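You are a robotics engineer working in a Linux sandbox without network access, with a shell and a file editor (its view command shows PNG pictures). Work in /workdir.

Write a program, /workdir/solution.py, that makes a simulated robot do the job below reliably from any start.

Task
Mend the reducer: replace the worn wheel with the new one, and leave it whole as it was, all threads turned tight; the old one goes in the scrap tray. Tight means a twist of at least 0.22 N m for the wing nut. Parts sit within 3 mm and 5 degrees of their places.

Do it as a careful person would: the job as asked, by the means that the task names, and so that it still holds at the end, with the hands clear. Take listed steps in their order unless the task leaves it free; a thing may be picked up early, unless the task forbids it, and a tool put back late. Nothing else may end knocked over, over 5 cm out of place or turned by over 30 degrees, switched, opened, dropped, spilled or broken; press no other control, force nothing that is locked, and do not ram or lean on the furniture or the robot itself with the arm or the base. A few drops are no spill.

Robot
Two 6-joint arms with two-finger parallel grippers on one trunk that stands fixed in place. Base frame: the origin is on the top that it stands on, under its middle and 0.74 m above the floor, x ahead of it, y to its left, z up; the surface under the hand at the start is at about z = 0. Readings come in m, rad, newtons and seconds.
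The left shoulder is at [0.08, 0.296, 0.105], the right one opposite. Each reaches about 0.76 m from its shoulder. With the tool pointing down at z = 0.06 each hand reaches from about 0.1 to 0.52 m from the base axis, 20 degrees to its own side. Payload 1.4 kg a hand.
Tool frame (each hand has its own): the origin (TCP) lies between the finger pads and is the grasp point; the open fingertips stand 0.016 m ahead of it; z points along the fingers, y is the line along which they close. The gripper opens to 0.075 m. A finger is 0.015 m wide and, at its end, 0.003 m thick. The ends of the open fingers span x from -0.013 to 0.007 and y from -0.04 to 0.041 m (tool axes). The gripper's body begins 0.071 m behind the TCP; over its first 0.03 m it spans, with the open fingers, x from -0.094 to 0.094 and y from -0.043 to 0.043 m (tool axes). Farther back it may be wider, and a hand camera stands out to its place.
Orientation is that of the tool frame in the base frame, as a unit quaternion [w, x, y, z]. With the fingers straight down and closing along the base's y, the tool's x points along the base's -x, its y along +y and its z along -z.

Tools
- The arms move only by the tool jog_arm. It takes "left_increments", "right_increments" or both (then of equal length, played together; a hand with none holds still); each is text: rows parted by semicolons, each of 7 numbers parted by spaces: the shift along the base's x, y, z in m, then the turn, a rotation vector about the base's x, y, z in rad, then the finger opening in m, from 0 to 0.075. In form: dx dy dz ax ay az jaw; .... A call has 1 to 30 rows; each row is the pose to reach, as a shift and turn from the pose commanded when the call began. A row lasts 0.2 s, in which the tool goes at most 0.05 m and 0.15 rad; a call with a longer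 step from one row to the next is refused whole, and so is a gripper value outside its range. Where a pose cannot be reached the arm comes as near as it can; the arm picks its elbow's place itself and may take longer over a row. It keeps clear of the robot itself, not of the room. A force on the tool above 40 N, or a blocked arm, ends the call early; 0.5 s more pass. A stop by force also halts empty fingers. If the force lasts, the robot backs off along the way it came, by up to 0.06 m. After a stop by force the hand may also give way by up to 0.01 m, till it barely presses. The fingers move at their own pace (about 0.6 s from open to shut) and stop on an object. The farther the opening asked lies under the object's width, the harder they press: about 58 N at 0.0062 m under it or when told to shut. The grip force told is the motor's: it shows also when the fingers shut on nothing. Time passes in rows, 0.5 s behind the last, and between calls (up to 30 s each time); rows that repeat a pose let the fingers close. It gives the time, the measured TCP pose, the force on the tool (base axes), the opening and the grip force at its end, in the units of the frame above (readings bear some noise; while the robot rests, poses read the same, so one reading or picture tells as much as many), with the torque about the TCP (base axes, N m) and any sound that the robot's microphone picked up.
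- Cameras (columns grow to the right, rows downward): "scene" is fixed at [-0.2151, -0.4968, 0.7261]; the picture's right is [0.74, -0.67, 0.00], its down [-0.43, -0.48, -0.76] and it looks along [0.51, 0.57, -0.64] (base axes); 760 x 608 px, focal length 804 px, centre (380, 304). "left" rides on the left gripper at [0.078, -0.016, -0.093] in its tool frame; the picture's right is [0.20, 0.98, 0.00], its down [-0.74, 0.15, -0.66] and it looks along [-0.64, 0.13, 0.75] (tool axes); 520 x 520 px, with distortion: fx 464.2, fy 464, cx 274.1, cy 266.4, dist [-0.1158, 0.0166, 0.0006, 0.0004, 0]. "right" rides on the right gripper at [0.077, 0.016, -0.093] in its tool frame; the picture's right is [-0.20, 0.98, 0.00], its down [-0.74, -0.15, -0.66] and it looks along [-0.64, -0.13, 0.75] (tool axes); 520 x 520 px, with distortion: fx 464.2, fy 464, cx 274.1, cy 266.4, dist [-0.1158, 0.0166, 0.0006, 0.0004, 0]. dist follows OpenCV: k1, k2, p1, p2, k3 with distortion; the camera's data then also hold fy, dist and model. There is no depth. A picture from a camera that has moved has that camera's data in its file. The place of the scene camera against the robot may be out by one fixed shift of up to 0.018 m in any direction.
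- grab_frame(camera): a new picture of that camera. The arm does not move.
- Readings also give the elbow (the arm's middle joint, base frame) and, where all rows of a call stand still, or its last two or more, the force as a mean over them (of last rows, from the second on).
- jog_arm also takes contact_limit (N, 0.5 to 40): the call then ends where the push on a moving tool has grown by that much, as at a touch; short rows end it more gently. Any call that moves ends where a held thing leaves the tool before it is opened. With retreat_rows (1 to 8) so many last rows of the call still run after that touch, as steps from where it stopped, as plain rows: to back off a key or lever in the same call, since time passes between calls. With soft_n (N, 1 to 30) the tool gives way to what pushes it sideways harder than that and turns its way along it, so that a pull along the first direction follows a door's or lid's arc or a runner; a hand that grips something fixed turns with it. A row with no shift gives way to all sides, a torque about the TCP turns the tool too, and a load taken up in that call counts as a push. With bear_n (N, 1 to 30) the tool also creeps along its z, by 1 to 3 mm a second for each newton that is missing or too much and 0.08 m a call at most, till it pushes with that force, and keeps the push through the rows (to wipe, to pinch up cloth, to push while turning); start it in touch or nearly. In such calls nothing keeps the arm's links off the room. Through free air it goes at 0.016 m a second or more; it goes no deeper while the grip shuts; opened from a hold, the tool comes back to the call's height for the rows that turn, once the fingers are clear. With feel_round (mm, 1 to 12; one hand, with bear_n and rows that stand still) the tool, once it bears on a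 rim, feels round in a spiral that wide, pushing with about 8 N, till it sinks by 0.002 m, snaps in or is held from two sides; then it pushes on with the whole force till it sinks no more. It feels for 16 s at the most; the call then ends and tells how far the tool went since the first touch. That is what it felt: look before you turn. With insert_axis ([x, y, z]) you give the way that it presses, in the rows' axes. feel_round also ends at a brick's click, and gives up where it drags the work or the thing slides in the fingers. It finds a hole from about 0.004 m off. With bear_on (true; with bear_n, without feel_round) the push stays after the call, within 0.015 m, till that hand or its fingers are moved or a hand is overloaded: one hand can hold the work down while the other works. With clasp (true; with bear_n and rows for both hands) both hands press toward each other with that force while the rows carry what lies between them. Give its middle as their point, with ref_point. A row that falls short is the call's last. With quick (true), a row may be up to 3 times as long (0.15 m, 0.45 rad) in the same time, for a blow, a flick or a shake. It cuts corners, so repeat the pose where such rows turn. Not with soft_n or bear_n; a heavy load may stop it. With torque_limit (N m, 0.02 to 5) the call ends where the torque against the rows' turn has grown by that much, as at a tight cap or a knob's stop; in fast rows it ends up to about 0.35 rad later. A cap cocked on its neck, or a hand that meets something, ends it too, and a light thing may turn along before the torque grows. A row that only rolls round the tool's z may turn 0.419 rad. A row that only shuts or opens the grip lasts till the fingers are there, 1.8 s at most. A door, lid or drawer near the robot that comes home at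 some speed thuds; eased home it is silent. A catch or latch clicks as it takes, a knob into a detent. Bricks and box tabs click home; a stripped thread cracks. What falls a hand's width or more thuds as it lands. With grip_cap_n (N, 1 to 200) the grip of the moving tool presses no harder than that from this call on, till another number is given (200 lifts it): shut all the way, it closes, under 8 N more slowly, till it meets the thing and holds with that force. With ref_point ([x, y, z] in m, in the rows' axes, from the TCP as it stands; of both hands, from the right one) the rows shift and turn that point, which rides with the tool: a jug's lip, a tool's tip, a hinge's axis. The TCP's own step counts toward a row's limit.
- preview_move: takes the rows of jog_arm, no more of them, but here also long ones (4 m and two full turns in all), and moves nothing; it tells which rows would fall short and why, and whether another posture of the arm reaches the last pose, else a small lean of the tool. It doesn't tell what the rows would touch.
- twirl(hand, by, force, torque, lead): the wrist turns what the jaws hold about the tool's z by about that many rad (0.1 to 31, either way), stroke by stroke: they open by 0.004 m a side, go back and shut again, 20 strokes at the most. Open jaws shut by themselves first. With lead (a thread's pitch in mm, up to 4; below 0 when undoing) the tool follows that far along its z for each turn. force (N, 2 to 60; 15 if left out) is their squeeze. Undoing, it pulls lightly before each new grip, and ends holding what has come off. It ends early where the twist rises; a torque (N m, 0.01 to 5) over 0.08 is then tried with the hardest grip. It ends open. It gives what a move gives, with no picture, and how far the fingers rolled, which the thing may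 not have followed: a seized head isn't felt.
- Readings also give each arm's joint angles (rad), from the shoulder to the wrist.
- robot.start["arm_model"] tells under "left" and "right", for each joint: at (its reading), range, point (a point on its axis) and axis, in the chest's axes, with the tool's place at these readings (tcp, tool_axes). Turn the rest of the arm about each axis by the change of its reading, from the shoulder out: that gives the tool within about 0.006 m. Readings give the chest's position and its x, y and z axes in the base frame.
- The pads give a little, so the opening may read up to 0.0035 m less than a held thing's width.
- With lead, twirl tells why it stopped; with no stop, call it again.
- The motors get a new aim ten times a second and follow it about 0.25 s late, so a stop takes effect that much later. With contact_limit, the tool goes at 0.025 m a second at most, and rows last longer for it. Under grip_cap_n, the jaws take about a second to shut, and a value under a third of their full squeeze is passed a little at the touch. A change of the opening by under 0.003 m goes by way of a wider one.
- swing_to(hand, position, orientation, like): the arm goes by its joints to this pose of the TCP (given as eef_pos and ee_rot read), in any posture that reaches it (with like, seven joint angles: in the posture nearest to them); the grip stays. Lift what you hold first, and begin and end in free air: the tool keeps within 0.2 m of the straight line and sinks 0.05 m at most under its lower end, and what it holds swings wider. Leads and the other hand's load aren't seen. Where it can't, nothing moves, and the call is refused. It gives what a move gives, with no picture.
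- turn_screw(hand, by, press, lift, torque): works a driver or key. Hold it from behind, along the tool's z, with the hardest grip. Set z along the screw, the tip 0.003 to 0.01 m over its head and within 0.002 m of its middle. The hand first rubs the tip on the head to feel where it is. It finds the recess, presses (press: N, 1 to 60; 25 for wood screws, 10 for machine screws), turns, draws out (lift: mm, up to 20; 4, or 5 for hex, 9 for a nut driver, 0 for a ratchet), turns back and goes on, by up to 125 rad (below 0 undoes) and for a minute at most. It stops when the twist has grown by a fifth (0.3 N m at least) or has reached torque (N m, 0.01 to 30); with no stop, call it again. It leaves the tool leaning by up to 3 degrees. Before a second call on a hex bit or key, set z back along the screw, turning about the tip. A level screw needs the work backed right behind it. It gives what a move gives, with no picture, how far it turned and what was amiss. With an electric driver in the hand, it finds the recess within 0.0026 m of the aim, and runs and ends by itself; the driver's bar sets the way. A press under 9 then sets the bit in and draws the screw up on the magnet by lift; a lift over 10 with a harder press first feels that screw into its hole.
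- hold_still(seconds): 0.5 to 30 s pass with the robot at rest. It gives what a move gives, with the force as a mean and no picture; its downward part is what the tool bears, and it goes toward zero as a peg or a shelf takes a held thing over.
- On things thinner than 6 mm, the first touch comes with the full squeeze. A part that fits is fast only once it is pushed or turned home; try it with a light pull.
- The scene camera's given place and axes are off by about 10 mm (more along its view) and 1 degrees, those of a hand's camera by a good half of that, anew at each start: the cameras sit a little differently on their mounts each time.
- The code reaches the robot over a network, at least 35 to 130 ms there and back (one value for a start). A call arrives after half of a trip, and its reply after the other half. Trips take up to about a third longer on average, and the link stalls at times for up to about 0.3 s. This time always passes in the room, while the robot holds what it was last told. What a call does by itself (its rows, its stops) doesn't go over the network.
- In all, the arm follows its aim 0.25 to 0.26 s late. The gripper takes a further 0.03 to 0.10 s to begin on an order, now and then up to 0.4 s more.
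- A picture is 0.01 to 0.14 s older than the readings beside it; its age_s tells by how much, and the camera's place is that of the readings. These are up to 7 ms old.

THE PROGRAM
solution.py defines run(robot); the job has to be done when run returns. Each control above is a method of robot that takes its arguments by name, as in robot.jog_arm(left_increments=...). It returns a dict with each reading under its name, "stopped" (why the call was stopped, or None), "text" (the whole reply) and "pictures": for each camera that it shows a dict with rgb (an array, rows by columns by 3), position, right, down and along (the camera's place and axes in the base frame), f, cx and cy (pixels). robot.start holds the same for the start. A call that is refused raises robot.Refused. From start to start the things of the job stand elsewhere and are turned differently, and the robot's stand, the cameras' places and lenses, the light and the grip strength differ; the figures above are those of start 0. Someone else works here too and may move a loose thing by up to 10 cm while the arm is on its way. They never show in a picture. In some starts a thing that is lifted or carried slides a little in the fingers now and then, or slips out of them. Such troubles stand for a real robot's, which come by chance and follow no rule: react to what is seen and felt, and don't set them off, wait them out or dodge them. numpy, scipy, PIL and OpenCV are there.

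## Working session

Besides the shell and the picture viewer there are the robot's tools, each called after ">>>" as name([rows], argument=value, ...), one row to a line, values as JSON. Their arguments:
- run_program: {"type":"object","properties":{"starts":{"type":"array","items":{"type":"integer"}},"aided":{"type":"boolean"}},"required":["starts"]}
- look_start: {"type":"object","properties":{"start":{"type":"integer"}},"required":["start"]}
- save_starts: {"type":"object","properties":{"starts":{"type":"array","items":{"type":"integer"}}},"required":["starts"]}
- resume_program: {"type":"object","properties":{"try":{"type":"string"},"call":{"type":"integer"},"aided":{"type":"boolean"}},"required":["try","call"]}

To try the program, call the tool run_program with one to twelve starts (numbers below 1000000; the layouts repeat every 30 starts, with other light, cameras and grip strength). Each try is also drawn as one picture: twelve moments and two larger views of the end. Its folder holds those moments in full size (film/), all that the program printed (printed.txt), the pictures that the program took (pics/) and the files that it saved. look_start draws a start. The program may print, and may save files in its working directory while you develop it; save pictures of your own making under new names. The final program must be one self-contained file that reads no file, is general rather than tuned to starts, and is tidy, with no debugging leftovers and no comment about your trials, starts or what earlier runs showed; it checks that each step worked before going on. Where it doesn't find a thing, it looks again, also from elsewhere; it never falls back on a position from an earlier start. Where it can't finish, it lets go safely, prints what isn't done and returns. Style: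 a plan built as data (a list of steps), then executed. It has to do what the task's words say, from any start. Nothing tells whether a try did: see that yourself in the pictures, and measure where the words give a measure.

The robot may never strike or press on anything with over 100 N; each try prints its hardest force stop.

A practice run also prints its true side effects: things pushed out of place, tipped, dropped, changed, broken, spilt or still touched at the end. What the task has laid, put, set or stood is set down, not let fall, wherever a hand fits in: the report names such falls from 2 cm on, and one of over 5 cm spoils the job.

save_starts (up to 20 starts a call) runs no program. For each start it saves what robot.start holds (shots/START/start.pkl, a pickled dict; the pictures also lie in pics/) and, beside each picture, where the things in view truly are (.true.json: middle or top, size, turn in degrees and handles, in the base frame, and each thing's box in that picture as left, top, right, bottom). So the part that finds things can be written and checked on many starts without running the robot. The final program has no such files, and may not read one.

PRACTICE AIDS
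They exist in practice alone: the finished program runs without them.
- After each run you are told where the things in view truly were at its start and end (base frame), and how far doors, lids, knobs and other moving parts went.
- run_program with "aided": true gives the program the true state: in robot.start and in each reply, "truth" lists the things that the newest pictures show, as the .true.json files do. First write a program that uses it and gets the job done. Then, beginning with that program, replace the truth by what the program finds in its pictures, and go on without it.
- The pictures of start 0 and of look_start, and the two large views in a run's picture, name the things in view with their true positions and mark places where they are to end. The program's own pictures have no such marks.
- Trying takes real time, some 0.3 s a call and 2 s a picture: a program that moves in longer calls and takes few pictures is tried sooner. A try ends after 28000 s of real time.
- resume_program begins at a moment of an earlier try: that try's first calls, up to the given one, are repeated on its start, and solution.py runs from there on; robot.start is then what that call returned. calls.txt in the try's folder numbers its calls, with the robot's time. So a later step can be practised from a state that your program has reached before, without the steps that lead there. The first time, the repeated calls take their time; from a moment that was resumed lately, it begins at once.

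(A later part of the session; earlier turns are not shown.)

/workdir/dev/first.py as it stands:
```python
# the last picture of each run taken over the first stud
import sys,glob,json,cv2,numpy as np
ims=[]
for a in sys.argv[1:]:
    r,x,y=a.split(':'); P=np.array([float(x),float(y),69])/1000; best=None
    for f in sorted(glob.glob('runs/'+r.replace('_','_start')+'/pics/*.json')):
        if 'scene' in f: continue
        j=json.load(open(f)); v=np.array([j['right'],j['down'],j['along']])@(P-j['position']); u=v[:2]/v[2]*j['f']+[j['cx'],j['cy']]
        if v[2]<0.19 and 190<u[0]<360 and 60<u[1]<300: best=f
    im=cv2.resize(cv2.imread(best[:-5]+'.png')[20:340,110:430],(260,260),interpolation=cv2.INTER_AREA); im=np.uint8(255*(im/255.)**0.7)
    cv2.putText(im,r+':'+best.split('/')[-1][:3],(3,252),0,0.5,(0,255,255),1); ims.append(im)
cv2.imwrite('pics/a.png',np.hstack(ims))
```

```bash
cd /workdir && python3 dev/first.py 058_505:180:190 058_508:180:140 && cp pics/a.png pics/b.png; echo 491; python3 dev/pics.py list 057_491 55 130; echo ...; python3 dev/pics.py list 057_491 730 999; echo 494; python3 dev/pics.py list 057_494 250 400; echo 499; python3 dev/pics.py list 057_499 50 150; cat dev/slides.py; cat dev/harness.py; cat mk.sh
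```

```text
491
56r(149,28,128) 58r(146,30,119) 61r(137,31,124) 63r(132,32,137) 67r(168,-452,152) 69r(227,-391,151) 72r(260,-314,152) 74r(242,-229,152) 76r(185,-165,152) 79r(115,-140,153) 82r(273,-474,80) 84r(267,-487,78) 86r(285,-465,78) 89r(271,-478,78) 91r(256,-582,79) 93r(245,-588,76) 96r(268,-577,79) 98r(252,-585,79) 100r(152,-443,146) 103r(215,-392,147) 105r(240,-314,147) 107r(228,-232,147) 110r(177,-169,147) 112r(110,-139,150) 116l(131,28,83) 117s(-758,-635,1145) 121r(226,-128,154) 123r(270,-194,152) 127l(172,191,122)
...
767l(229,86,102) 769l(173,149,119) 775l(187,130,110) 777l(188,130,90) 791l(168,183,123) 797l(178,180,111) 800l(177,177,91) 812l(164,198,120) 819l(180,187,111) 822l(181,187,88) 832l(174,189,119) 841l(171,189,110) 845l(174,190,89) 858l(174,188,122)
494
250l(220,67,123) 252l(217,211,39) 257l(216,211,55) 259l(209,80,119) 265l(200,430,102) 267l(220,65,100) 273l(221,64,84) 283l(220,66,114) 285l(237,462,31) 290l(235,462,49) 293r(205,-287,152) 296l(197,96,122) 302l(102,69,103) 305l(221,64,118) 307l(219,65,67) 322l(219,66,126) 324l(111,20,48) 328l(112,20,67) 332r(75,-22,126) 345r(88,25,67) 347r(86,25,56) 351r(86,28,52) 353r(206,-286,141) 355r(263,-283,42) 361r(171,-50,53) 365r(173,-51,69) 369r(200,-292,154) 371r(146,-95,125) 377r(176,-49,68) 379r(175,-50,55) 386r(178,-50,53) 388r(204,-288,141) 391r(266,-281,42) 397r(170,-50,51)
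499
51r(159,4,143) 53r(184,39,132) 55r(178,42,119) 58r(170,45,126) 60r(164,44,134) 64r(177,-463,152) 66r(242,-395,150) 68r(268,-306,149) 71r(247,-217,149) 73r(187,-149,151) 76r(109,-118,148) 78r(313,-36,83) 79s(-144,-300,746) 81r(321,-235,153) 84r(337,-235,154) 88l(205,161,119) 94l(182,183,101) 99l(181,186,103) 101l(180,185,89) 116l(181,187,79) 128l(181,186,84) 133l(185,184,100) 137l(181,186,109) 140l(181,185,94) 146l(182,185,84) 149l(181,185,85)
import glob,sys,re,os
for d in sorted(glob.glob(f'runs/{sys.argv[1].replace("_","_start")}*')):
    if not os.path.exists(d+'/log.txt'): continue
    prev=None; k=0
    for l in open(d+'/log.txt'):
        if re.search(r'\] +take .*\.\.\.',l): prev=None; k+=1; j=0
        m=re.search(r'\[(\d+) .*check_hold .*local \[([^\]]*)\] rot \[([^\]]*)\] ([a-z ]+) \[',l)
        if m:
            v=[float(x) for x in m[2].split()]+[float(x) for x in m[3].split()]; j+=1
            hold=33.5 if 'wheel' in m[4] else 26.5 if 'cover' in m[4] else 16.3
            p=prev or [0,0,hold,0,0]
            if abs(v[0]-p[0])>2.2 or abs(v[2]-p[2])>2 or abs(v[3]-p[3])>3: print(d[5:],m[1],'take',k,'look',j,m[4],v,'was',p,l.split('TRUE')[-1].strip()[-30:] if 'TRUE' in l else '')
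            prev=v


import pickle, os, time, traceback
np.set_printoptions(precision=1,suppress=True,linewidth=200)
class Rec:
    def __init__(s,robot,n=0): s.r=robot; s.start=robot.start; s.Refused=robot.Refused; s.n=n; s.truth=robot.start.get('truth'); s.t=0; s.last=robot.start
    def __getattr__(s,name):
        if name.startswith('__'): raise AttributeError(name)
        def f(**kw):
            try: r=getattr(s.r,name)(**kw)
            finally: s.n+=1
            if 'truth' in r and name=='grab_frame': s.truth=r['truth']
            if 't' in r: s.t=r['t']; s.last=r
            x=[l for l in r['text'].split('\n') if not l.startswith(('t:','left_','right_','chest','taken','every row')) and 'joints allow' not in l and not l.startswith('stops so far')]
            if x or r['stopped']: log(f'! {name}:',' / '.join(x)[:300])
            return r
        return f
REC=[None]; K=[0]; FITS=[]; DEPTH=[0]; T0=time.time(); LOG=[None]; JOB=[None]; MOVES=[]
def log(*a):
    if LOG[0] is None: LOG[0]=open('log.txt','a')
    print('[%d %.0fs]'%(REC[0].n,REC[0].t)+' '*DEPTH[0],*a,file=LOG[0],flush=True)
_tr=Trouble.__init__
def tinit(s,*a): _tr(s,*a); log('!!!! TROUBLE',*a)
Trouble.__init__=tinit
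def ps(T): return 'None' if T is None else '%s y%.1f l%.1f'%(T[:3,3],yaw_of(T)/DEG,min(lean_of(T),np.pi-lean_of(T))/DEG)
_fit=Fit.__init__
def fit_init(s,sights,*a,**k): _fit(s,sights,*a,**k); s._s=sights; FITS.append(s); del FITS[:-12]
Fit.__init__=fit_init
def draw(fit,name):
    shot,shape,T,others=fit._s(fit.x)[-1]
    rows,px,nm=traced(shot,shape,T,others)
    if not hasattr(shot,'marks'): shot.marks=[]
    if len(px): shot.marks.append((name,px,*nearest_edges(shot,px,nm,2)))
TN={'first wing nut':'wing nut','second wing nut':'wing nut','cover':'side cover','spacer':'steel spacer','reducer':'keyed shaft'}
def tru(th):
    ts=[t for t in REC[0].truth or [] if t['name']==TN.get(th.name,th.name) and 'centre' in t]
    if not ts or th.at is None: return ''
    t=min(ts,key=lambda t:norm(np.array(t['centre'])*1000-th.at[:3,3]))
    return ' TRUE [%.0f %.0f %.0f] y%s l%s'%(t['centre'][0]*1000,t['centre'][1]*1000,t['foot_top_z'][0]*1000,t['yaw'],t['tilt'])
def watch(cls,name,fits=False,before=False):
    if not hasattr(cls,name): return
    f=getattr(cls,name)
    def g(s,*a,**k):
        th=next((x for x in a if isinstance(x,Thing)),None)
        if name in('check_hold','feed','let_go','set_down','slide_on','draw_off'): th=s.held
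        if name in('sight','orient'): th=s.reducer
        if before: log(name,th.name if th else '',*[ps(x) for x in a if isinstance(x,np.ndarray) and x.shape==(4,4)],*['%.2f'%x for x in a if np.isscalar(x)],'...')
        if fits: FITS.clear()
        DEPTH[0]+=1; n0=REC[0].n
        try: r=f(s,*a,**k)
        except Trouble:
            if fits and FITS: draw(max(FITS,key=lambda f:f.score),name); log(name,'failed','/'.join('%.2f'%f.score for f in FITS),tru(th) if th else '')
            raise
        finally: DEPTH[0]-=1
        o=[name,'' if r is None or isinstance(r,(Shot,Fit)) else r if not isinstance(r,Leg) else 'cost %.1f grip %.0f goal %s %s'%(r.cost,r.grip/DEG,ps(r.goal),r.carrier and r.carrier.name)]
        if fits and FITS:
            b=max(FITS,key=lambda f:f.score); draw(b,name); o.append('sc '+'/'.join('%.2f'%f.score for f in FITS[:6])+' n%d'%b.count)
            if name=='find_mount': o.append(b.x[:3])
        if name=='feed': o.append('to %.1f calls %d'%(a[0][2,3],REC[0].n-n0))
        if name=='spin': o.append('by %.2f M %.2f w %.1f'%(a[1],s.arm.twist,s.arm.width))
        if name in('shut','travel'): o.append('%s hand %s w %.1f calls %d'%(s.arm.side,ps(s.arm.at),s.arm.width,REC[0].n-n0))
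        if name=='check_hold': o.append('local %s rot %s'%(th.local[:3,3],th.local[:2,2]/DEG))
        if name=='calibrate': e=s.arm.errors; o.append('%s err %s %s %s'%(s.arm.side,e[:6]/DEG,e[6:9],e[9:12]/DEG))
        if th is not None: o.append('%s %s%s'%(th.name,ps(th.at),tru(th) if fits else ''))
        log(*o); return r
    setattr(cls,name,g)
for n in('sight','orient','recognise','follow','on_peg'): watch(Bench,n,True)
watch(Arm,'find_mount',True); watch(Fitter,'check_hold',True)
for n in('calibrate','find'): watch(Bench,n,before=True)
watch(Bench,'travel')
watch(Bench,'survey',before=True); watch(Bench,'fell_back')
for n in('take','set_down','slide_on','recover','stand_up','lay_down'): watch(Fitter,n,before=True)
watch(Bench,'vacant'); watch(Fitter,'slide_reducer',before=True)
for n in('stroke_for','next_leg','grasp','feed','spin','let_go','shut'): watch(Fitter,n)
_any=any_pose
def any_pose(views,patches,part):
    fit=_any(views,patches,part); draw(fit,'any'); keep=part.local; part.local=fit.at
    log('any_pose sc %.2f n%d tilt %.0f'%(fit.score,fit.count,lean_of(fit.at)/DEG),apply(fit.at,[0,0,15]),tru(part)); part.local=keep; return fit
_fc=Fitter.first_clear
def first_clear(s,part,holds):
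    holds=list(holds); T,w=_fc(s,part,holds); log('first_clear hand',ps(T),'w',w,'cost %.2f of best %.2f'%(next(h[0] for h in holds if h[1] is T),min(h[0] for h in holds)),'part tilt %.0f'%(lean_of(T@part.local if s.held else pose(R=DOWN)@inv(T)@part.at)/DEG)); return T,w
Fitter.first_clear=first_clear
_kt=key_turn
def key_turn(shot,T):
    a=_kt(shot,T); log('key_turn %.0f'%(a/DEG),'seat %.0f'%(yaw_of(T)/DEG),tru(JOB[0].reducer)); return a
_drive=Arm.drive
def drive(s,path,**k):
    q0=s.q
    try: return _drive(s,path,**k)
    finally: MOVES.append(dict(n=REC[0].n,side=s.side,q0=q0,path=path[-3:],q=s.q,aim=s.chain.solve(s.aim,s.q),weight=s.load[2],droop=s.droop.copy(),free=s.free,F=REC[0].last.get(s.side+'_force')))
Arm.drive=drive
_snap=Arm.snap
def snap(s,*a,**k):
    shot=_snap(s,*a,**k); shot.n=REC[0].n; shot.mount=s.mount; shot.truth=REC[0].truth; shot.q=s.q; shot.side=s.side; shot.width=s.width
    shot.things={t.name:t.at for t in JOB[0].things}; SHOTS.append(shot); flush(3); return shot
Arm.snap=snap; SHOTS=[]
_init=Shot.__init__
def init(s,p,cast=np.ones(3)): _init(s,p,cast); s.picture=p; s.tint=cast
Shot.__init__=init
def flush(keep=0):
    while len(SHOTS)>keep:
        s=SHOTS.pop(0); d={k:v for k,v in s.__dict__.items() if k not in('rgb','responses','clear','picture')}
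        d['picture']={**s.picture,'rgb':cv2.imencode('.jpg',np.asarray(s.picture['rgb']),[cv2.IMWRITE_JPEG_QUALITY,95])[1]}; d['clear']=cv2.imencode('.png',s.clear)[1]
        with open('shots.pkl','ab') as f: pickle.dump(d,f)
class P(pickle.Pickler):
    def persistent_id(s,o): return 'robot' if isinstance(o,Rec) else ('cls',o.__name__) if isinstance(o,type) and globals().get(o.__name__) is o and o.__module__==__name__ else None
class U(pickle.Unpickler):
    def persistent_load(s,i): return REC[0] if i=='robot' else globals()[i[1]]
def save(job,k):
    import gzip
    with gzip.open(f'ck_{REC[0].n}.pkl','wb') as f: P(f).dump((job,k))
def load(run,n):
    import gzip
    REC[0].n=n; return U(gzip.open(f'/workdir/runs/{run}/ck_{n}.pkl','rb')).load()
RESUME=None; UNTIL=99
def main(robot):
    job,k0=load(*RESUME) if RESUME else (Fitter(robot),0); JOB[0]=job
    for k,(name,action,*args) in list(enumerate(make_plan(job)))[k0:UNTIL]:
        save(job,k); log('=====',k,name)
        if 'attempt' in globals():
            if not attempt(job,name,action,*args): print('GAVE UP'); attempt(job,'let go',job.give_up); break
        else: action(*args)
    print('end: call %d, %.0f s (real %.0f)'%(robot.n,robot.t,time.time()-T0))
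def run(robot):
    REC[0]=Rec(robot)
    try: main(REC[0])
    except Exception: print(traceback.format_exc()[-900:]); log(traceback.format_exc())
    finally: flush(); pickle.dump(MOVES,open('moves.pkl','wb'))
#!/bin/bash
cd /workdir; (cat src/*.py dev/harness.py; for a in "$@"; do echo "$a"; done) > solution.py; python3 -m pyflakes solution.py 2>/dev/null | head; python3 -c "import ast;ast.parse(open('solution.py').read())"
```

View /workdir/pics/b.png

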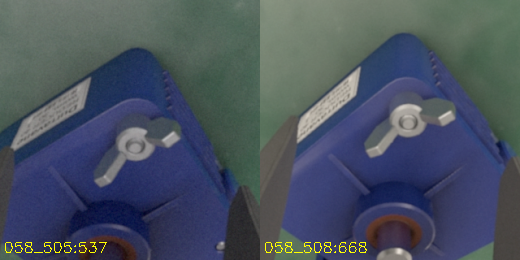

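View /workdir/runs/057_start491/film.png

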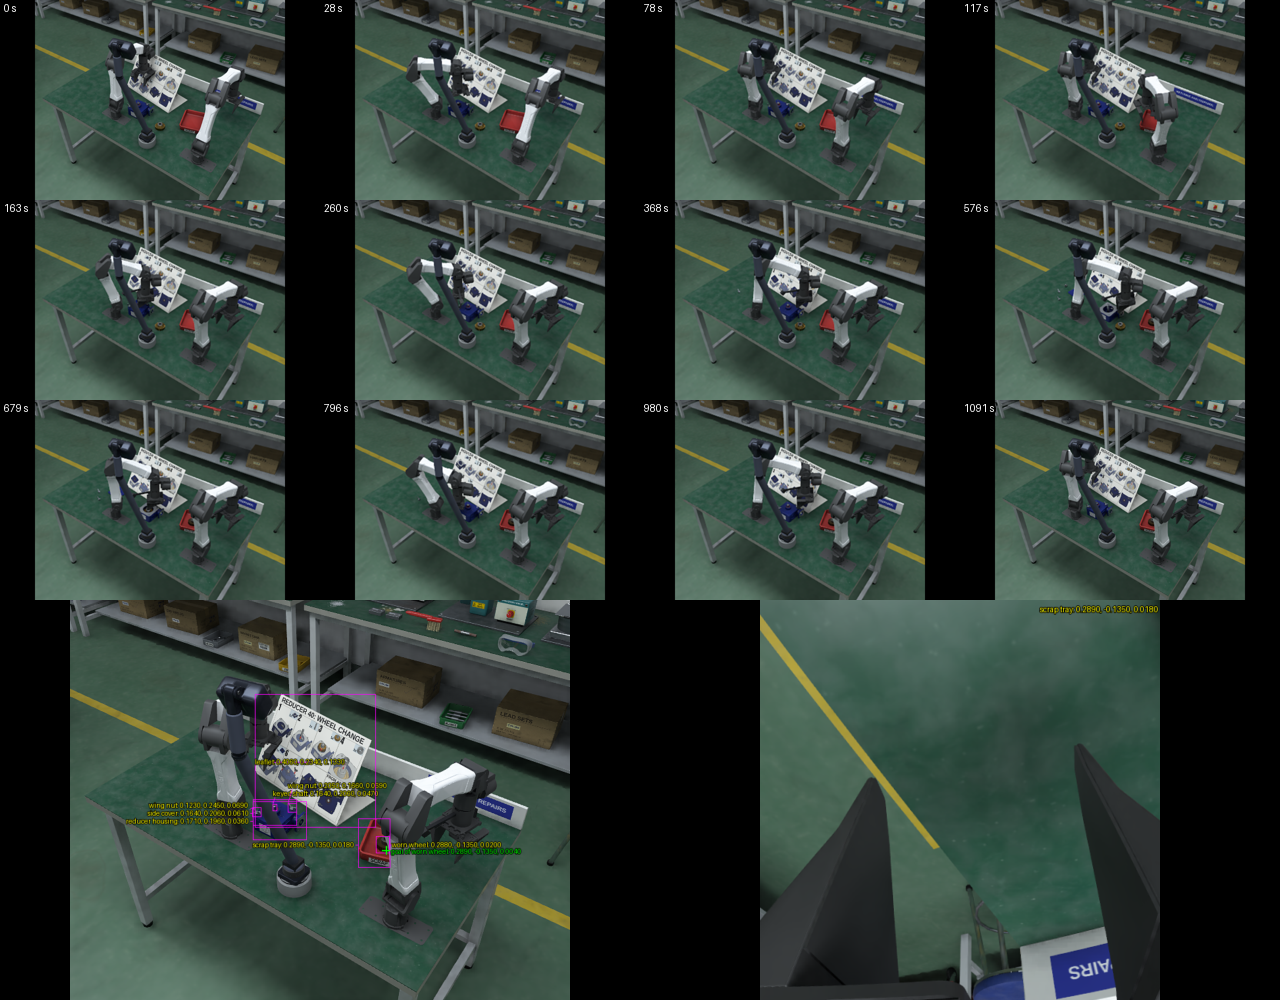

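```bash
cd /workdir && python3 dev/pics.py 215 6 057_491:127,769,791,812,832,858 057_494:351,353,355,361,365,369,386,388,391,397 057_499:88,94,99,101,116,128,133,137; python3 dev/pics.py list 057_494 397 450; sed -n 318,345p runs/057_start494/calls.txt | tr '\n' ';'
```

```text
397r(170,-50,51) 401r(172,-51,70) 406r(200,-289,153) 408r(146,-91,121) 414r(168,-48,67) 416r(166,-48,54) 425r(165,-47,52) 427r(195,-288,153) 429r(251,-280,54) 434r(250,-281,71) 437l(180,65,140) 439l(81,-29,82) 446l(85,-59,64) 448l(83,-60,52)
318 465.8 s jog_arm;319 466.1 s preview_move;320 469.5 s jog_arm;321 469.6 s grab_frame;322 471.1 s jog_arm;323 472.2 s jog_arm;324 473.8 s jog_arm;325 473.9 s grab_frame;326 474.9 s jog_arm;327 476.5 s jog_arm;328 480.1 s jog_arm;329 480.2 s grab_frame;330 483.4 s jog_arm;331 483.5 s grab_frame;332 483.8 s preview_move;333 483.8 s preview_move;334 484.1 s preview_move;335 484.2 s preview_move;336 486.8 s jog_arm;337 486.9 s grab_frame;338 487.9 s jog_arm;339 487.9 s grab_frame;340 489.0 s jog_arm;341 489.8 s jog_arm;342 490.6 s jog_arm;343 491.7 s jog_arm;344 493.5 s jog_arm;345 493.6 s grab_frame;
```

View /workdir/pics/a.png

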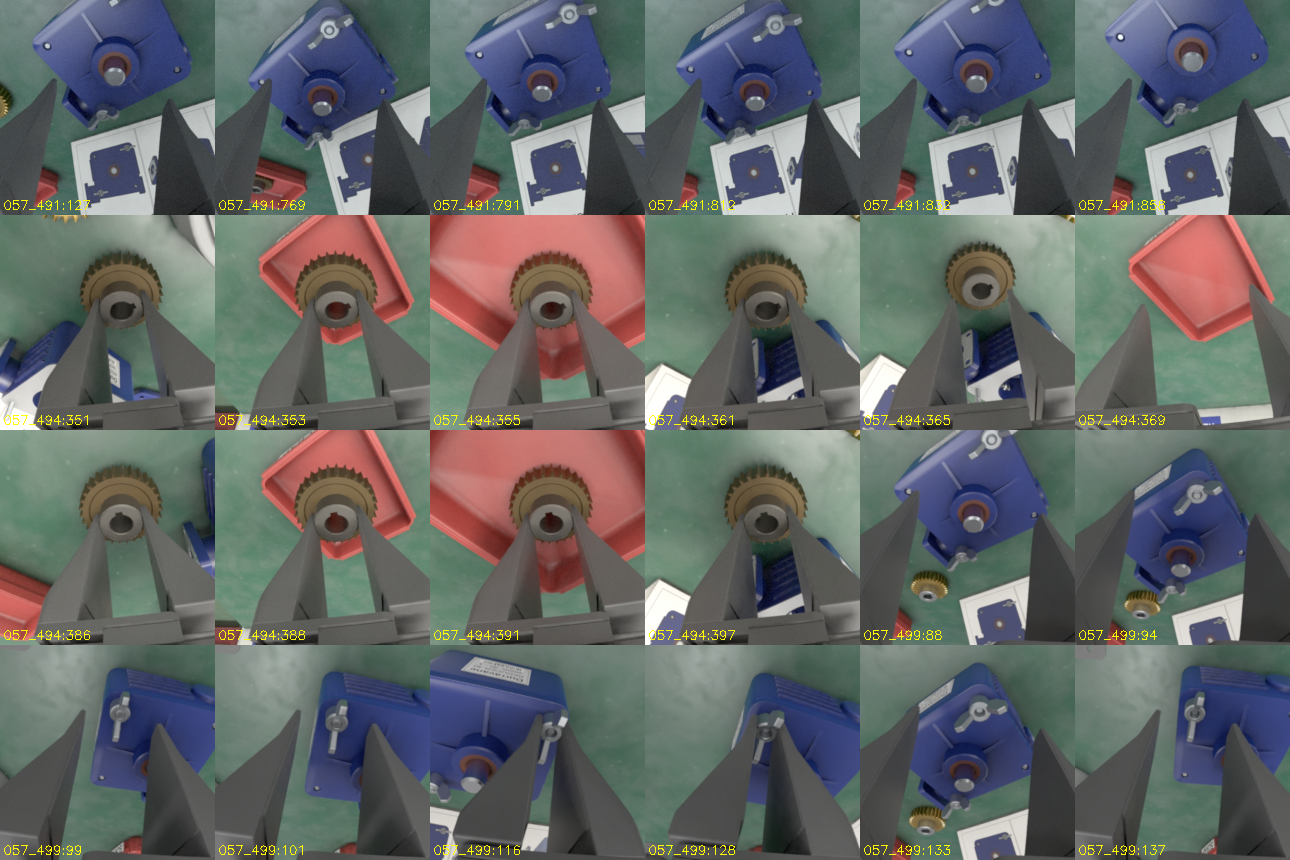

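```bash
cd /workdir && cat src/e_arm.py
```

```text
METRES = np.array([1e-3, 1e-3, 1e-3, 1, 1, 1, 1e-3])
STIFFNESS = 1e3 * np.array([120, 120, 120, 15, 15, 10])         # N mm per radian
FRICTION = 1e-3 * np.array([5.5, 10, 10, 6.5, 7, 6.5])          # how far each joint trails its aim
PLAY = DEG * np.array([0.15, 0.04, 0.02, 0.04, 0.03, 0.04])     # how far each link trails its motor
PLAY_SPREAD = DEG * np.array([0.12, 0.07, 0.07, 0.1, 0.1, 0.1])
ERROR_SPREAD = np.r_[DEG * np.array([1, 0.7, 1, 3, 3, 4]), 16, 16, 5, DEG * np.array([0.6, 1.2, 4]), PLAY_SPREAD]
SLIDE = [6, 7, 11]      # the errors that look the same as a shift and a turn of the reducer


def hand_pose(x, y, z, yaw, pitch=0.0):
    """The tool pointing down, its camera looking along `yaw`; `pitch` lifts the camera's side."""
    return pose([x, y, z], rz(yaw) @ DOWN @ rot([0, pitch, 0]))


class Arm:
    """One arm.  It learns from pictures where its tool truly is (`at`).  `errors` holds the
    offsets of its joints, a shift and turn of the whole arm about `pivot`, and the joints' play."""

    def __init__(self, robot, side):
        self.robot, self.side = robot, side
        self.chain = Chain(robot.start, side)
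        self.foot = self.chain.points[0, :2]
        self.pivot, self.calibrated = upright(*self.foot), False
        self.errors, self.doubt = np.zeros(18), np.diag(ERROR_SPREAD ** 2)
        self.q = self.chain.at
        self.note(robot.start)
        self.mount = inv(self.read) @ Shot(robot.start["pictures"][side]).camera
        self.cast = self.shot(robot.start, np.ones(3)).cast()
        self.aim, self.jaw = self.read, min(self.width, 75)
        self.droop, self.learning, self.load = np.zeros(6), 0.6, np.zeros(3)
        self.free = self.aim_known = True

    def note(self, reply):
        """Take in the readings of a reply."""
        def reading(name):
            return np.array(reply[f"{self.side}_{name}"], float)
        self.read = pose(1000 * reading("eef_pos"), Rotation.from_quat(np.roll(reading("ee_rot"), -1)).as_matrix())
        self.width, self.twist = 1000 * float(reading("grip_width")), reading("moment")[2]
        told = reading("joint angles")[JOINTS]
        q = self.chain.solve(self.read, told)
        q = told if q is None else q
        moved, self.q = q - self.q, q
        kept = np.r_[np.ones(12), 0.95 * np.exp(-np.abs(moved) / 0.015)]
        self.errors = kept * self.errors - np.r_[np.zeros(12), (1 - kept[12:]) * PLAY * np.tanh(moved / 0.004)]
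        drift = np.r_[np.full(6, (0.03 * DEG) ** 2 * norm(moved[:5])), np.zeros(6)]
        self.doubt = self.doubt * np.outer(kept, kept) + np.diag(np.r_[drift, (1 - kept[12:] ** 2) * PLAY_SPREAD ** 2])

    def frame(self, errors):
        return nudged(self.pivot, errors[6:12]) @ inv(self.pivot)

    def tool(self, errors):
        return self.frame(errors) @ self.chain.forward(self.q + errors[:6] + errors[12:])[0]

    @property
    def at(self):
        return self.tool(self.errors)

    def distance(self, T):
        return norm(T[:2, 3] - self.foot)

    def bearing(self, T):
        return angle_of(T[:2, 3] - self.foot)

    def wrist_points(self, T):
        """Points on the wrist's motor, which stands out away from the foot, when the tool is at T."""
        wrist = T @ pose([-44, 0, -166])
        across, along = np.r_[heading(self.bearing(wrist) + np.pi / 2), 0], T[:3, 2]
        return wrist[:3, 3] + box((0, 50, 85), (-32, 32), (0, 32)) @ [unit(np.cross(along, across)), across, along]

    def joints_for(self, T):
        """The readings at which the tool is truly at T, or None if it is out of reach."""
        first, last, bearing = self.chain.axes[0, 2], self.chain.axes[5, 2], self.bearing(T)
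        guess = [first * bearing, 0.2, 1.7, 1.2, 1.57, last * wrap(yaw_of(T) - bearing)]
        q = self.chain.solve(inv(self.frame(self.errors)) @ T, guess)
        if q is None:
            return None
        q = q - self.errors[:6] - self.errors[12:]
        return q if np.all((q > self.chain.range[:, 0] + 0.03) & (q < self.chain.range[:, 1] - 0.03)) else None

    def leaning(self, T):
        """Pose T, leaning outward as far as it takes to bring it within reach."""
        axis = np.r_[heading(self.bearing(T) - np.pi / 2), 0]
        leans = (nudged(T, np.r_[0, 0, 0, lean * axis]) for lean in np.arange(0, 0.6, 0.03))
        return next((L for L in leans if self.joints_for(L) is not None), T)

    def rows(self, aims):
        """The argument of jog_arm for a list of commanded poses, each with its opening."""
        rows, turn = [], np.zeros(3)
        for aim, jaw in aims:
            step = gap(aim, self.aim)
            turn = min(step[3:], step[3:] - 2 * np.pi * unit(step[3:]), key=lambda way: norm(way - turn))
            rows.append(" ".join(f"{value:.6f}" for value in np.r_[step[:3], turn, jaw] * METRES))
        return {f"{self.side}_increments": "; ".join(rows)}

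    def barred(self, path, jaw):
        """The indices of those joint waypoints at which the arm, coming from above, would meet the robot."""
        first = self.frame(self.errors) @ self.chain.forward(path[0] + self.errors[:6])[0]
        above = self.joints_for(self.leaning(hand_pose(*first[:2, 3], 130, yaw_of(first))))
        approach = [] if above is None else [(self.q + above) / 2, above]
        reply = self.robot.preview_move(**self.rows([(self.chain.forward(q)[0], jaw) for q in approach + path]))
        short = re.search(r"fall short: rows? ([\d, ]+)", reply["text"])
        rows = [int(row) - 1 - len(approach) for row in re.findall(r"\d+", short.group(1))] if short else []
        return [row for row in rows if row >= 0]

    def send(self, aims, **options):
        """Play commanded poses; tells whether the robot took all of them."""
        reply = self.robot.jog_arm(**self.rows(aims), **options)
        self.note(reply)
        self.aim, self.jaw = aims[-1]
        whole = not reply["stopped"] and "out of reach" not in reply["text"]
        if not whole:
            self.aim, self.aim_known = self.chain.forward(self.q + self.sag(self.q))[0], False
        if reply["stopped"]:
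            raise Trouble(f"the {self.side} arm was stopped: {reply['stopped']}")
        return whole

    def sag(self, q):
        """How far each joint hangs behind its aim under the arm's weight and the force that it exerts."""
        tool, points, axes = self.chain.forward(q)
        return self.droop + np.cross(axes, tool[:3, 3] - points) @ self.load / STIFFNESS

    def drive(self, path, pace=35.0, free=True, quick=False):
        """Follow joint waypoints at `pace` mm a row, aiming past each by what friction holds back.
        A plain number is a new opening; at the path's start it also eases the arm's pressure.
        free: the hand touches nothing."""
        start = self.chain.solve(self.aim, self.q)
        aim, jaw, before, q, aims = self.q if start is None else start, self.jaw, self.q, self.q, []
        wind = np.clip(aim - q - self.sag(q), -FRICTION, FRICTION)
        excess = (aim - q - self.sag(q) - wind) * (free and self.free)
        for goal in path:
            if np.isscalar(goal):
                if not aims:
                    aim, wind = q + self.sag(q), np.zeros(6)
                aims += [(self.chain.forward(aim)[0], opening) for opening in (jaw, goal)]
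                jaw = goal
                continue
            wind += (FRICTION * np.sign(goal - q) - wind) * (1 - np.exp(-np.abs(goal - q) / 0.004))
            excess *= np.exp(-np.abs(goal - q) / 0.03)
            end = np.clip(goal + self.sag(goal) + wind + excess, *(self.chain.range + [0.013, -0.013]).T)
            way = [self.chain.forward(between)[0] for between in np.linspace(aim, end, 5)]
            steps = np.array([gap(b, a) for a, b in zip(way, way[1:])])
            count = 4 * max(norm(steps[:, :3]).max() / pace, norm(steps[:, 3:]).max() / (0.42 if quick else 0.14))
            aims += [(self.chain.forward(between)[0], jaw) for between in np.linspace(aim, end, int(count) + 2)[1:]]
            aim, before, q = end, q, goal
        self.free = False
        whole = all(self.send(aims[k:k + 30], quick=quick) for k in range(0, len(aims), 30))
        if whole and free:
            self.learn(aim, self.q - before)
        return whole

    def learn(self, aim, moved):
        """After a move through free air, correct the droop; or the aim, if the robot had changed it."""
        surprise = (1 - np.exp(-(moved / 0.01) ** 2)) * (aim - self.q - FRICTION * np.sign(moved) - self.sag(self.q))
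        if self.aim_known:
            self.droop = self.droop + self.learning * surprise
            self.learning = max(0.2, self.learning * (0.65 + 0.35 * np.exp(-(moved[1:3] / 0.01) ** 2).mean()))
        else:
            self.aim, self.learning = self.chain.forward(aim - surprise)[0], 0.6
        self.free = self.aim_known = True

    def go(self, *poses, within=None, **options):
        """Take the tool through these true poses; tells whether the robot took all of them.
        With `within`, correct it till it is that near the last."""
        path, droop = [T if np.isscalar(T) else self.joints_for(T) for T in poses], self.droop
        if any(q is None for q in path):
            raise Trouble(f"the {self.side} arm cannot reach a pose")
        whole = self.drive(path, **options)
        if within:
            for attempt in range(8):
                if not within * (1 + 0.1 * attempt) < self.miss(poses[-1]) < (within + 4 if attempt > 1 else np.inf):
                    break
                self.go(poses[-1])
            if self.miss(poses[-1]) > within + 2:
                self.droop, self.learning = droop, 0.7
                raise Trouble(f"the {self.side} hand does not get to its place")
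        return whole

    def back_out(self):
        """Take a step back along the tool or, if the robot's body bars that, up and to some side."""
        place = self.at[:3, 3] * [1, 1, 0]
        outward = unit(place - np.r_[self.foot, 0])
        for way in (-self.at[:3, 2], UP + unit(place), UP + outward, UP - outward, unit(place)):
            T = pose(25 * way) @ self.at
            if self.joints_for(T) is None or self.go(T, pace=10):
                return

    def miss(self, T):
        error = gap(T, self.at)
        return max(norm(error[:2]), 0.6 * abs(error[2]), 50 * norm(error[3:]))

    def shot(self, reply, cast):
        """The picture from the hand's camera in a reply, with the fingers marked."""
        shot = Shot(reply["pictures"][self.side], cast)
        shot.camera = self.at @ self.mount
        for body in finger_shape(self.width).bodies:
            shot.cover(apply(inv(self.mount), body), 3)
        shot.clear[465:] = 0
        return shot

    def snap(self):
        return self.shot(self.robot.grab_frame(camera=self.side), self.cast)

    def find_mount(self):
        """Measure where the camera sits on the hand, from the fingers at three openings."""
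        views, told = [], self.mount
        for jaw in (30, 55, 75):
            self.go(jaw)
            shot, shape = self.snap(), finger_shape(self.width)
            shot.clear[:465] = 1
            views.append((shot, shape))
        guesses = [raised(inv(told), depth) for depth in np.arange(-16, 17, 2.0)]
        fits = []
        for _, k, shift in slide(shot, [traced(shot, shape, T)[1:] for T in guesses], 64)[:3]:
            seen = nudged(guesses[k], np.r_[shift * guesses[k][2, 3] / shot.K[0, 0], 0, 0, 0, 0])
            fits.append(Fit(lambda x: [(*view, inv(nudged(told, x)), ()) for view in views],
                            [5, 5, 5] + [0.3 * DEG] * 3, (12, 8, 5, 3, 2, 2), gap(inv(seen), told)))
        best = max(fits, key=lambda fit: fit.score)
        if best.score > 0.6:
            self.mount = nudged(told, best.x)
        return best.score > 0.6

    def sight(self, shot, shape, T, others, slip=0.3, search=0):
        """Correct the arm's errors by a picture of a shape that stands at T, give or take `slip`.
        search: how many pixels off it may show.  Tells whether it was seen."""
        def seen(errors):
            return inv(self.tool(errors) @ self.mount) @ T

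        def sights(x):
            return [(shot, shape, expected @ nudged(np.eye(4), root @ x) @ inv(centre), others)]
        centre, doubt = pose([0, 0, 55]), self.doubt.copy()
        doubt[SLIDE, SLIDE] += np.square([slip, slip, slip / 80])
        expected = seen(self.errors) @ centre
        J = np.transpose([gap(inv(expected) @ seen(self.errors + 1e-5 * e) @ centre, np.eye(4)) / 1e-5
                          for e in np.eye(18)])
        floor = np.diag(np.r_[0.08, 0.08, 0.15, np.full(3, 0.08 * DEG)] ** 2)
        root = np.linalg.cholesky(4 * J @ doubt @ J.T + 9 * floor)
        if search:
            guesses = [raised(seen(self.errors), depth) @ upright(0, 0, 0, turn * DEG)
                       for turn in range(-15, 16, 3) for depth in (-14, 0, 14)]
            starts = [gap(inv(expected) @ swung(shot, guesses[k], centre[:3, 3], shift) @ centre, np.eye(4))
                      for _, k, shift in slide(shot, [traced(shot, shape, G, others)[1:] for G in guesses], search)[:3]]
            fit = max((Fit(sights, np.ones(6), (12, 8, 6, 4, 3, 2, 2), np.linalg.solve(root, start))
                       for start in starts), key=lambda fit: fit.score)
        else:
            fit = Fit(sights, np.ones(6))
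        if fit.score < 0.6 or fit.count < (60 if search else 12):
            return False
        noise = root @ np.linalg.inv(fit.information / 2 + 1e-3 * np.eye(6)) @ root.T + floor
        gain = doubt @ J.T @ np.linalg.inv(J @ doubt @ J.T + noise)
        measured, prior = expected @ nudged(np.eye(4), root @ fit.x), self.errors
        for _ in range(4):
            left = gap(inv(seen(self.errors) @ centre) @ measured, np.eye(4))
            self.errors = prior + gain @ (left + J @ (self.errors - prior))
        doubt = (np.eye(18) - gain @ J) @ doubt
        self.doubt, shot.camera = (doubt + doubt.T) / 2, self.at @ self.mount
        return True

    def shed_slide(self):
        """Drop the errors that a move of the reducer explains; gives that move."""
        before = self.frame(self.errors)
        self.errors[SLIDE] = 0
        return self.frame(self.errors) @ inv(before)
```

```bash
cd /workdir && cat src/g_bench.py
```

```text
# ---------------------------------------------------------------- looking and moving about

SEEN = 0.5              # the least score of a fit that is believed
PLAIN = 0.66            # the same for a thing that is not where it was expected
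GLIMPSED = 0.38         # the same for a part that has fallen
REACH = 405             # how far from its foot an arm works with ease


class Bench:
    """Knows the arms and the things, finds the things and moves the hands between them.
    `main` is the arm that works on the reducer, `arm` the one in use."""

    def __init__(self, robot):
        self.robot, self.table = robot, Table()
        self.arms = [Arm(robot, side) for side in ("left", "right")]
        self.main = self.arm = None
        self.open_shape, self.closed_shape = housing_shape(), closed_shape()
        self.reducer = Thing("reducer", self.closed_shape, 64, 58, np.pi / 2, "blue", ring(46, 52, count=8))
        self.tray = Thing("scrap tray", tray_shape(), 88, 35, np.pi, "red", ring(46, 4, count=8))
        self.nuts = [wing_nut("first wing nut", STUDS[0]), wing_nut("second wing nut", STUDS[1])]
        self.cover, self.spacer = side_cover(), spacer()
        self.worn, self.new = wheel("worn wheel", 1.16, 0.39), wheel("new wheel", 1.89, 0.95)
        self.parts = [*self.nuts, self.cover, self.spacer, self.worn, self.new]
        self.things = [trunk(), self.reducer, self.tray, *self.parts]
        for part in self.parts[:-1]:
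            part.carrier, part.local = self.reducer, part.seat
        self.bulk = Thing("reducer with its nuts", closed_shape(), 64, 80, np.pi / 2, "blue")
        self.bulk.carrier, self.bulk.local = self.reducer, np.eye(4)
        for nut in self.nuts:
            self.bulk.shape.post(nut.radius, 0, 80, nut.seat[:2, 3])
        self.scene_error = np.zeros(3)

    @property
    def held(self):
        return next((part for part in self.parts if part.carrier in self.arms), None)

    def besides(self, *things):
        """All other things whose places are known."""
        return [thing for thing in self.things if thing not in things and thing.at is not None]

    def put(self, thing, T, carrier=None):
        thing.put(T, carrier)
        self.reducer.shape = self.closed_shape if self.seated(self.cover) else self.open_shape

    def seated(self, part):
        return part.carrier is self.reducer and part.local[2, 3] < part.rest + 1.5

    # moving

    def travel(self, goal, jaw=None, within=None):
        """Go up, round the arm's foot over everything in the way, and down to the goal."""
        arm, part = self.arm, self.held
        points = hand_points(max(jaw or 0, arm.width))
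        if part:
            points = np.vstack([points, apply(part.local, part.hull * [1.1, 1.1, 1]) + [0, 0, 8]])
        ends = np.array([(arm.distance(T), arm.bearing(T), wrap(yaw_of(T) - arm.bearing(T)), T[2, 3])
                         for T in (arm.at, goal)])
        out, around, roll, _ = np.abs(ends[1] - ends[0])
        count = int(max(np.hypot(out, around * ends[:, 0].max()) / 30, roll / 0.27)) + 2
        way = [hand_pose(*arm.foot + r * heading(a), z, a + w) for r, a, w, z in np.linspace(*ends, count)]
        way[1:-1] = [self.kept_clear(T, points + [0, 0, min(T[2, 3] - 135, 0)]) for T in way[1:-1]]
        heights = np.maximum(self.table.heights(self.besides(part), 16), 35 if arm.calibrated else 115)
        needs = [max(T[2, 3], min(T[2, 3] + 10 - self.clearance(apply(T, points), heights), 165)) for T in way]
        tops = np.minimum(np.maximum.accumulate(needs), np.maximum.accumulate(needs[::-1])[::-1])
        way = [arm.leaning(raised(T, top - T[2, 3])) for T, top in zip(way, tops)]
        arm.go(way[0], way[0] if jaw in (None, arm.jaw) else jaw, *way[1:], arm.leaning(goal),
               within=within, quick=not part)

    def clearance(self, points, heights):
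        """How far these points are above whatever stands under them."""
        under = heights[self.table.cells(points)]
        return np.min(points[:, 2] - under, where=under > 0, initial=np.inf)

    def kept_clear(self, T, points):
        """Pose T, moved away from the trunk if it is close, and nearer to the arm's foot
        till the wrist and these points of the tool clear the slope."""
        arm, slope = self.arm, self.table.slope
        while trunk_room(T) < 16:
            T = pose(4 * unit(np.r_[T[0, 3] + 40, T[1, 3], 0])) @ T
        while self.clearance(np.r_[apply(T, points), arm.wrist_points(T)], slope) < 0 and arm.distance(T) > 165:
            T = pose(np.r_[-8 * heading(arm.bearing(T)), 0]) @ T
        return T

    def withdraw(self, outward=0.25):
        """Bring the hand close to its own foot, high up, turned away from the middle by `outward`."""
        bearing = outward * np.sign(self.arm.foot[1])
        self.travel(hand_pose(*self.arm.foot + 175 * heading(bearing), 145, bearing), None if self.held else 75)

    def use(self, arm):
        if self.arm not in (None, arm):
            self.withdraw()
        self.arm = arm
        if self.main and not arm.calibrated:
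            self.calibrate()
            if arm is not self.main:
                self.sweep()

    def arm_for(self, T, favourite):
        """The arm for working at T: the favourite if it reaches, else the nearer one."""
        if favourite and favourite.distance(T) < REACH:
            return favourite
        return min(self.arms, key=lambda arm: arm.distance(T))

    # looking

    def view(self, middle, turn, above):
        """A picture of a place, from so far round it and with the TCP so far above it."""
        arm = self.arm
        yaw = arm.bearing(middle) + turn
        away = middle[:2, 3] - (0.65 * above - 16) * heading(yaw) - arm.foot
        place = arm.foot + unit(away) * np.clip(norm(away), 150, 345 if arm.calibrated else 320)
        if norm(away) > 345:
            yaw = angle_of(middle[:2, 3] - place + 60 * heading(yaw))
        height = max(middle[2, 3] + above, 0 if arm.calibrated else 140)
        goal = self.kept_clear(hand_pose(*place, height, yaw), hand_points(75) - 25 * UP)
        self.travel(goal, None if self.held else 75)
        return arm.snap()

    def in_front(self, shot, T, *things):
        """What may hide these things in a picture, if they are near T."""
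        return [(other.shape, inv(shot.camera) @ other.at) for other in self.besides(*things)
                if other.carrier in self.arms or norm(other.at[:2, 3] - T[:2, 3]) < 170]

    def sight(self, shot, **options):
        """Bring the arm and the reducer into agreement by a picture; tells whether it was seen."""
        arm, reducer = self.arm, self.reducer
        others = self.in_front(shot, reducer.at, reducer, self.seated(self.cover) and self.cover)
        seen = arm.sight(shot, reducer.shape, reducer.at, others if arm.calibrated else (), **options)
        if seen and arm is self.main:
            moved = arm.shed_slide() @ reducer.at
            reducer.put(upright(*moved[:2, 3], 0, yaw_of(moved)))
            shot.camera = arm.at @ arm.mount
        return seen

    def align(self, shot):
        if not (self.sight(shot) or self.held is self.cover or self.sight(shot, slip=6, search=50)):
            raise Trouble("the reducer is not where it was")

    def calibrate(self):
        """Learn the errors of the arm in use from pictures of its fingers and of the reducer."""
        arm, seen = self.arm, 0
        for outward in (0.25, 0.8, -0.3):
            self.withdraw(outward)
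            if arm.find_mount():
                break
        else:
            raise Trouble(f"the {arm.side} camera does not show its fingers")
        arm.pivot = self.reducer.at
        for turn, above in [(0, 85), (1.5, 65), (0.7, 55), (-0.8, 60), (-1.5, 70)]:
            shot = self.view(raised(self.reducer.at, 58), turn if arm is self.main else turn / 3, above)
            if self.sight(shot, search=30 if seen else 100):
                seen, arm.calibrated = seen + 1, True
                if arm is self.main:
                    self.orient(shot)
        if seen < 3:
            arm.errors, arm.doubt, arm.calibrated = np.zeros(18), np.diag(ERROR_SPREAD ** 2), False
            raise Trouble(f"the {arm.side} camera does not show the reducer")

    def orient(self, shot):
        """Of the four ways in which the square reducer may stand, take the one that explains most."""
        whole = closed_shape()
        for nut in self.nuts:
            whole.add(nut.shape, nut.seat)
        ways = [turned(self.reducer.at, k * np.pi / 2) for k in range(4)]
        fits = [refined([(shot, ())], whole, T, [0.5] * 6, reaches=(3, 2)) for T in ways]
        merits = [(fit.score - 0.4) * fit.count - (10 if k else 0) for k, fit in enumerate(fits)]
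        self.reducer.put(ways[np.argmax(merits)])

    def match(self, shot, thing, guesses, spread, reach, shape=None):
        """The best fit of a thing in a picture, from guessed poses that may be `reach` pixels off."""
        others = self.in_front(shot, guesses[0], thing, thing is self.cover and self.seated(thing) and self.reducer)
        if not self.arm.calibrated:
            guesses = [raised(T, z) for T in guesses for z in range(-24, 25, 12)]
            others, spread = (), (10, 10, 12, 5, 5, 6)
        shape = shape or thing.shape
        return max((refined([(shot, others)], shape, T, spread, reaches=(8, 6, 4, 3, 2, 2)[thing.radius < 40:])
                    for T in likely_poses(shot, shape, guesses, others, reach)), key=lambda fit: fit.score)

    def spots(self, shot, thing):
        """The places within reach at which a picture shows the colour of a thing, as (score, place).
        A light part may also have fallen on another thing."""
        others = [other for other in self.besides(thing, self.tray) if other.carrier is not thing]
        places = self.table.places[::2, ::2].reshape(-1, 3)
        distances = np.min([norm(places[:, :2] - arm.foot) for arm in self.arms], 0)
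        places = places[(places[:, 0] > 10) & (distances > 100) & (distances < 480)]
        spots = likely_places(shot.without(others, 6), thing, thing.colour, places)
        if thing.light and thing.fallen:
            ledges = np.vstack([apply(other.at, other.ledges) for other in self.besides()])
            spots += likely_places(shot.without(others, 2), thing, "grey", places)
            spots += [(0.2, place) for place in ledges[shot.shows(shot.pixels(ledges))]]
        return spots

    def resting(self, shot, part, T):
        """The best fit of a light part that has fallen and come to rest near T, upright or not."""
        fits = [self.match(shot, part, [turned(T, turn) for turn in part.turns()], (4, 4, 2.5, 0.4, 0.4, 5), 60)]
        for lean in part.leans:
            guesses = [part.lying(T[:3, 3], rz(yaw) @ rot([lean, 0, 0])) for yaw in YAWS]
            fit = self.match(shot, part, guesses, (4, 4, 2.5, 3, 3, 5), 60, part.all_round)
            if fit.score > SEEN and stands_out(shot, part.shape, fit.at):
                fit.score = (fit.score + 0.85) / 2
                fits.append(fit)
        for fit in fits:
            fit.score *= min(1, fit.count / 65)
        return max(fits, key=lambda fit: fit.score)

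    def standing(self, shot, thing, T, reach):
        """The best fit of a thing that stands or rests near T, turned in any way.  Its like does not count."""
        if thing.light and thing.fallen:
            fit = self.resting(shot, thing, T)
        else:
            fit = self.match(shot, thing, [turned(T, turn) for turn in thing.turns()], (4, 4, 2.5, 0.4, 0.4, 5), reach)
        if thing in self.parts and any(norm(other.at[:3, 3] - fit.at[:3, 3]) < 10
                                       for other in self.besides(thing, self.tray)):
            fit.score = 0
        return fit

    def recognise(self, shot, thing):
        """Find a thing that stands on the table or in the tray, or a light part however it lies, in a picture."""
        spots = [(score, upright(*place, yaw_of(thing.at))) for score, place in self.spots(shot, thing)]
        fits = [self.standing(shot, thing, T, thing.radius + 12) for _, T in spots]
        expected = upright(*thing.at[:2, 3], 0, yaw_of(thing.at)) if thing.fallen else thing.at
        fit = max([self.standing(shot, thing, expected, 70)] + [fit for fit in fits if fit.score > PLAIN],
                  key=lambda fit: fit.score)
        if fit.score < SEEN:
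            if spots and spots[0][0] > 0.2 and not thing.light:
                thing.put(spots[0][1])
            return False
        thing.fallen = thing.fallen and thing.light and (lean_of(fit.at) > 8 * DEG or fit.at[2, 3] > 7)
        if thing.fallen:
            thing.put(fit.at)
        elif thing is self.reducer:
            thing.put(upright(*apply(fit.at, 55 * UP)[:2], 0, yaw_of(fit.at)))
        else:
            thing.put(turned(level(fit.at), keyway_turn(shot, fit.at) if thing is self.new else 0), thing.carrier)
        return True

    def follow(self, shot, thing):
        """Measure anew a thing that stands about where it is thought to; tells whether it does."""
        fit = self.match(shot, thing, [thing.at], (3, 3, 1.5, 0.3, 0.3, 3), 20)
        if fit.score > SEEN:
            thing.put(level(fit.at), thing.carrier)
        return fit.score > SEEN

    def on_peg(self, shot, part, reach=0):
        """Measure how high a part sits on its shaft or stud, and how it is turned; tells whether it does."""
        base = self.reducer.at @ upright(*part.seat[:2, 3], 0, yaw_of(inv(self.reducer.at) @ part.at))
        guesses = [turned(raised(base, z), turn)
                   for z in np.arange(part.seat[2, 3], min(part.rest + 22, part.peg), 2) for turn in part.turns()]
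        fit = self.match(shot, part, guesses, (0.3, 0.3, 2, 0.3, 0.3, 5), reach)
        if fit.score > SEEN:
            part.fallen = False
            self.put(part, upright(*base[:2, 3], fit.at[2, 3], yaw_of(fit.at)), self.reducer)
        return fit.score > SEEN

    def see(self, thing):
        """Look at the place of a thing, from other sides too if need be; tells whether it is there."""
        for turn in (0, 0.6, -0.6, 0.2):
            before, top = thing.at, raised(thing.at, thing.height)
            cramped = thing in self.parts and norm(top[:2, 3] - self.reducer.at[:2, 3]) < 130
            shot = self.view(top, turn, max(60, 1.3 * thing.radius, 115 * cramped - top[2, 3]))
            if self.arm.calibrated and not self.held:
                self.table.note(shot, self.besides())
            if self.recognise(shot, thing) and norm(thing.at[:2, 3] - before[:2, 3]) < 40:
                return True
        return False

    def survey(self, part):
        """Look from three sides and from high up for a heavy part that has fallen; tells whether it lies there."""
        def look(place, turn):
            shot = self.view(upright(*place[:2], 50), turn, 85)
            return shot, patch_of(shot, part.colour, self.besides(part))
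        shot, patch = look(part.at[:3, 3], 0)
        if not len(patch):
            return False
        place = shot.on_level(patch.mean(0), 35)[0]
        shots, patches = zip(*[look(place, turn) for turn in (0, 0.8, -0.8)])
        if not any(len(patch) for patch in patches):
            return False
        part.put(pose(place, part.at[:3, :3]))
        fit = any_pose([(shot, self.in_front(shot, part.at, part)) for shot in shots], patches, part)
        if fit.score < GLIMPSED:
            return False
        turn = yaw_of(part.at) - yaw_of(fit.at)
        part.put(fit.at @ upright(0, 0, 0, turn - wrap(turn, part.period)))
        if lean_of(part.at) > 6 * DEG or part.at[2, 3] > 10:
            return True
        part.put(upright(*part.at[:2, 3], 0, yaw_of(part.at)))
        return self.see(part)

    def fell_back(self, part):
        """Look from high up whether a part that has fallen is on its shaft or stud again."""
        self.use(self.main)
        shot = self.view(self.reducer.at @ upright(*part.seat[:2, 3], 50), 0, 85)
        self.sight(shot)
        return self.on_peg(shot, part, 8)

    def vacant(self, T, radius):
        """Look whether the table is still empty round T."""
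        shot = self.view(T, 0, 100).without(self.besides(), 14)
        taken = self.table.showing(shot, shot.mask("steel")) & (norm(self.table.places - T[:3, 3]) < radius + 4)
        if taken.sum() > 5:
            self.table.bare &= cv2.dilate(np.uint8(taken), disc(10)) == 0
        return taken.sum() <= 5

    def sweep(self):
        """Pictures of the table all round the arm in use; they go into the map once the arm knows its errors."""
        shots = []
        for outward in (1.1, 0.6, 0.1, -0.4, -0.9, -1.35):
            self.withdraw(outward)
            shots.append(self.arm.snap())
            if self.arm.calibrated:
                self.sight(shots[-1], search=20)
                self.table.note(shots[-1], self.besides())
        return shots

    def clues(self, thing):
        """Places at which to look for a thing: its last, what the scene camera shows, what the hands' do."""
        def merit(shot, place):
            return 0 if thing.toppled else self.standing(shot, thing, upright(*place), thing.radius + 12).score
        if thing.local is not None:
            yield thing.at[:3, 3]
        if thing.fallen:
            yield self.reducer.at[:3, 3]
        scene = Shot(self.robot.grab_frame(camera="scene")["pictures"]["scene"])
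        scene.camera = pose(self.scene_error) @ scene.camera
        if not thing.light:
            yield from [place for score, place in self.spots(scene, thing)[:2] if score > 0.12]
        for arm in sorted(self.arms, key=lambda arm: arm is not self.arm):
            self.use(arm)
            found = [(score + merit(shot, place), place)
                     for shot in self.sweep() for score, place in self.spots(shot, thing)]
            yield from [place for score, place in distinct(found, 60, 2) if score > 0.15]

    def find(self, thing, favourite=None):
        """Find a thing on the table, with the favourite arm if it reaches; tells whether it was found."""
        last, carrier = thing.at, thing.carrier
        for place in self.clues(thing):
            self.put(thing, upright(*place[:2], 0, 0 if last is None else yaw_of(last)))
            self.use(self.arm_for(thing.at, favourite or self.main))
            if self.survey(thing) if thing.toppled else self.see(thing):
                return True
        self.put(thing, last, carrier)
        return False

    def inspect(self, part):
        """Look for a part on its shaft or stud; tells whether it is there."""
        self.use(self.main)
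        for turn in (0, 0.7, -0.7):
            shot = self.view(raised(self.reducer.at @ part.seat, part.height), turn,
                             part.peg + 28 - part.seat[2, 3] - part.height)
            if not (self.sight(shot) or self.sight(shot, slip=6, search=50)):
                self.find(self.reducer)
            elif self.on_peg(shot, part):
                return True
        return False

    def locate(self, thing, favourite=None):
        """Find a thing wherever it is, looking first where it was last.
        If it is not found standing, the next search takes it for fallen."""
        mounted = thing.carrier is self.reducer or thing.fallen and self.fell_back(thing)
        if not (mounted and self.inspect(thing) or self.find(thing, favourite)
                or thing in self.parts and thing.local is not None and self.inspect(thing)):
            thing.fallen = thing in self.parts
            raise Trouble(f"the {thing.name} is not to be seen")

    def find_reducer(self):
        self.main = None
        self.locate(self.reducer)
        self.main = self.arm_for(self.reducer.at, None)
        self.use(self.main)
        for score, place in self.spots(Shot(self.robot.start["pictures"]["scene"]), self.reducer)[:1]:
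            if score > 0.4 and norm(self.reducer.at[:3, 3] - place) < 80:
                self.scene_error = self.reducer.at[:3, 3] - place
```

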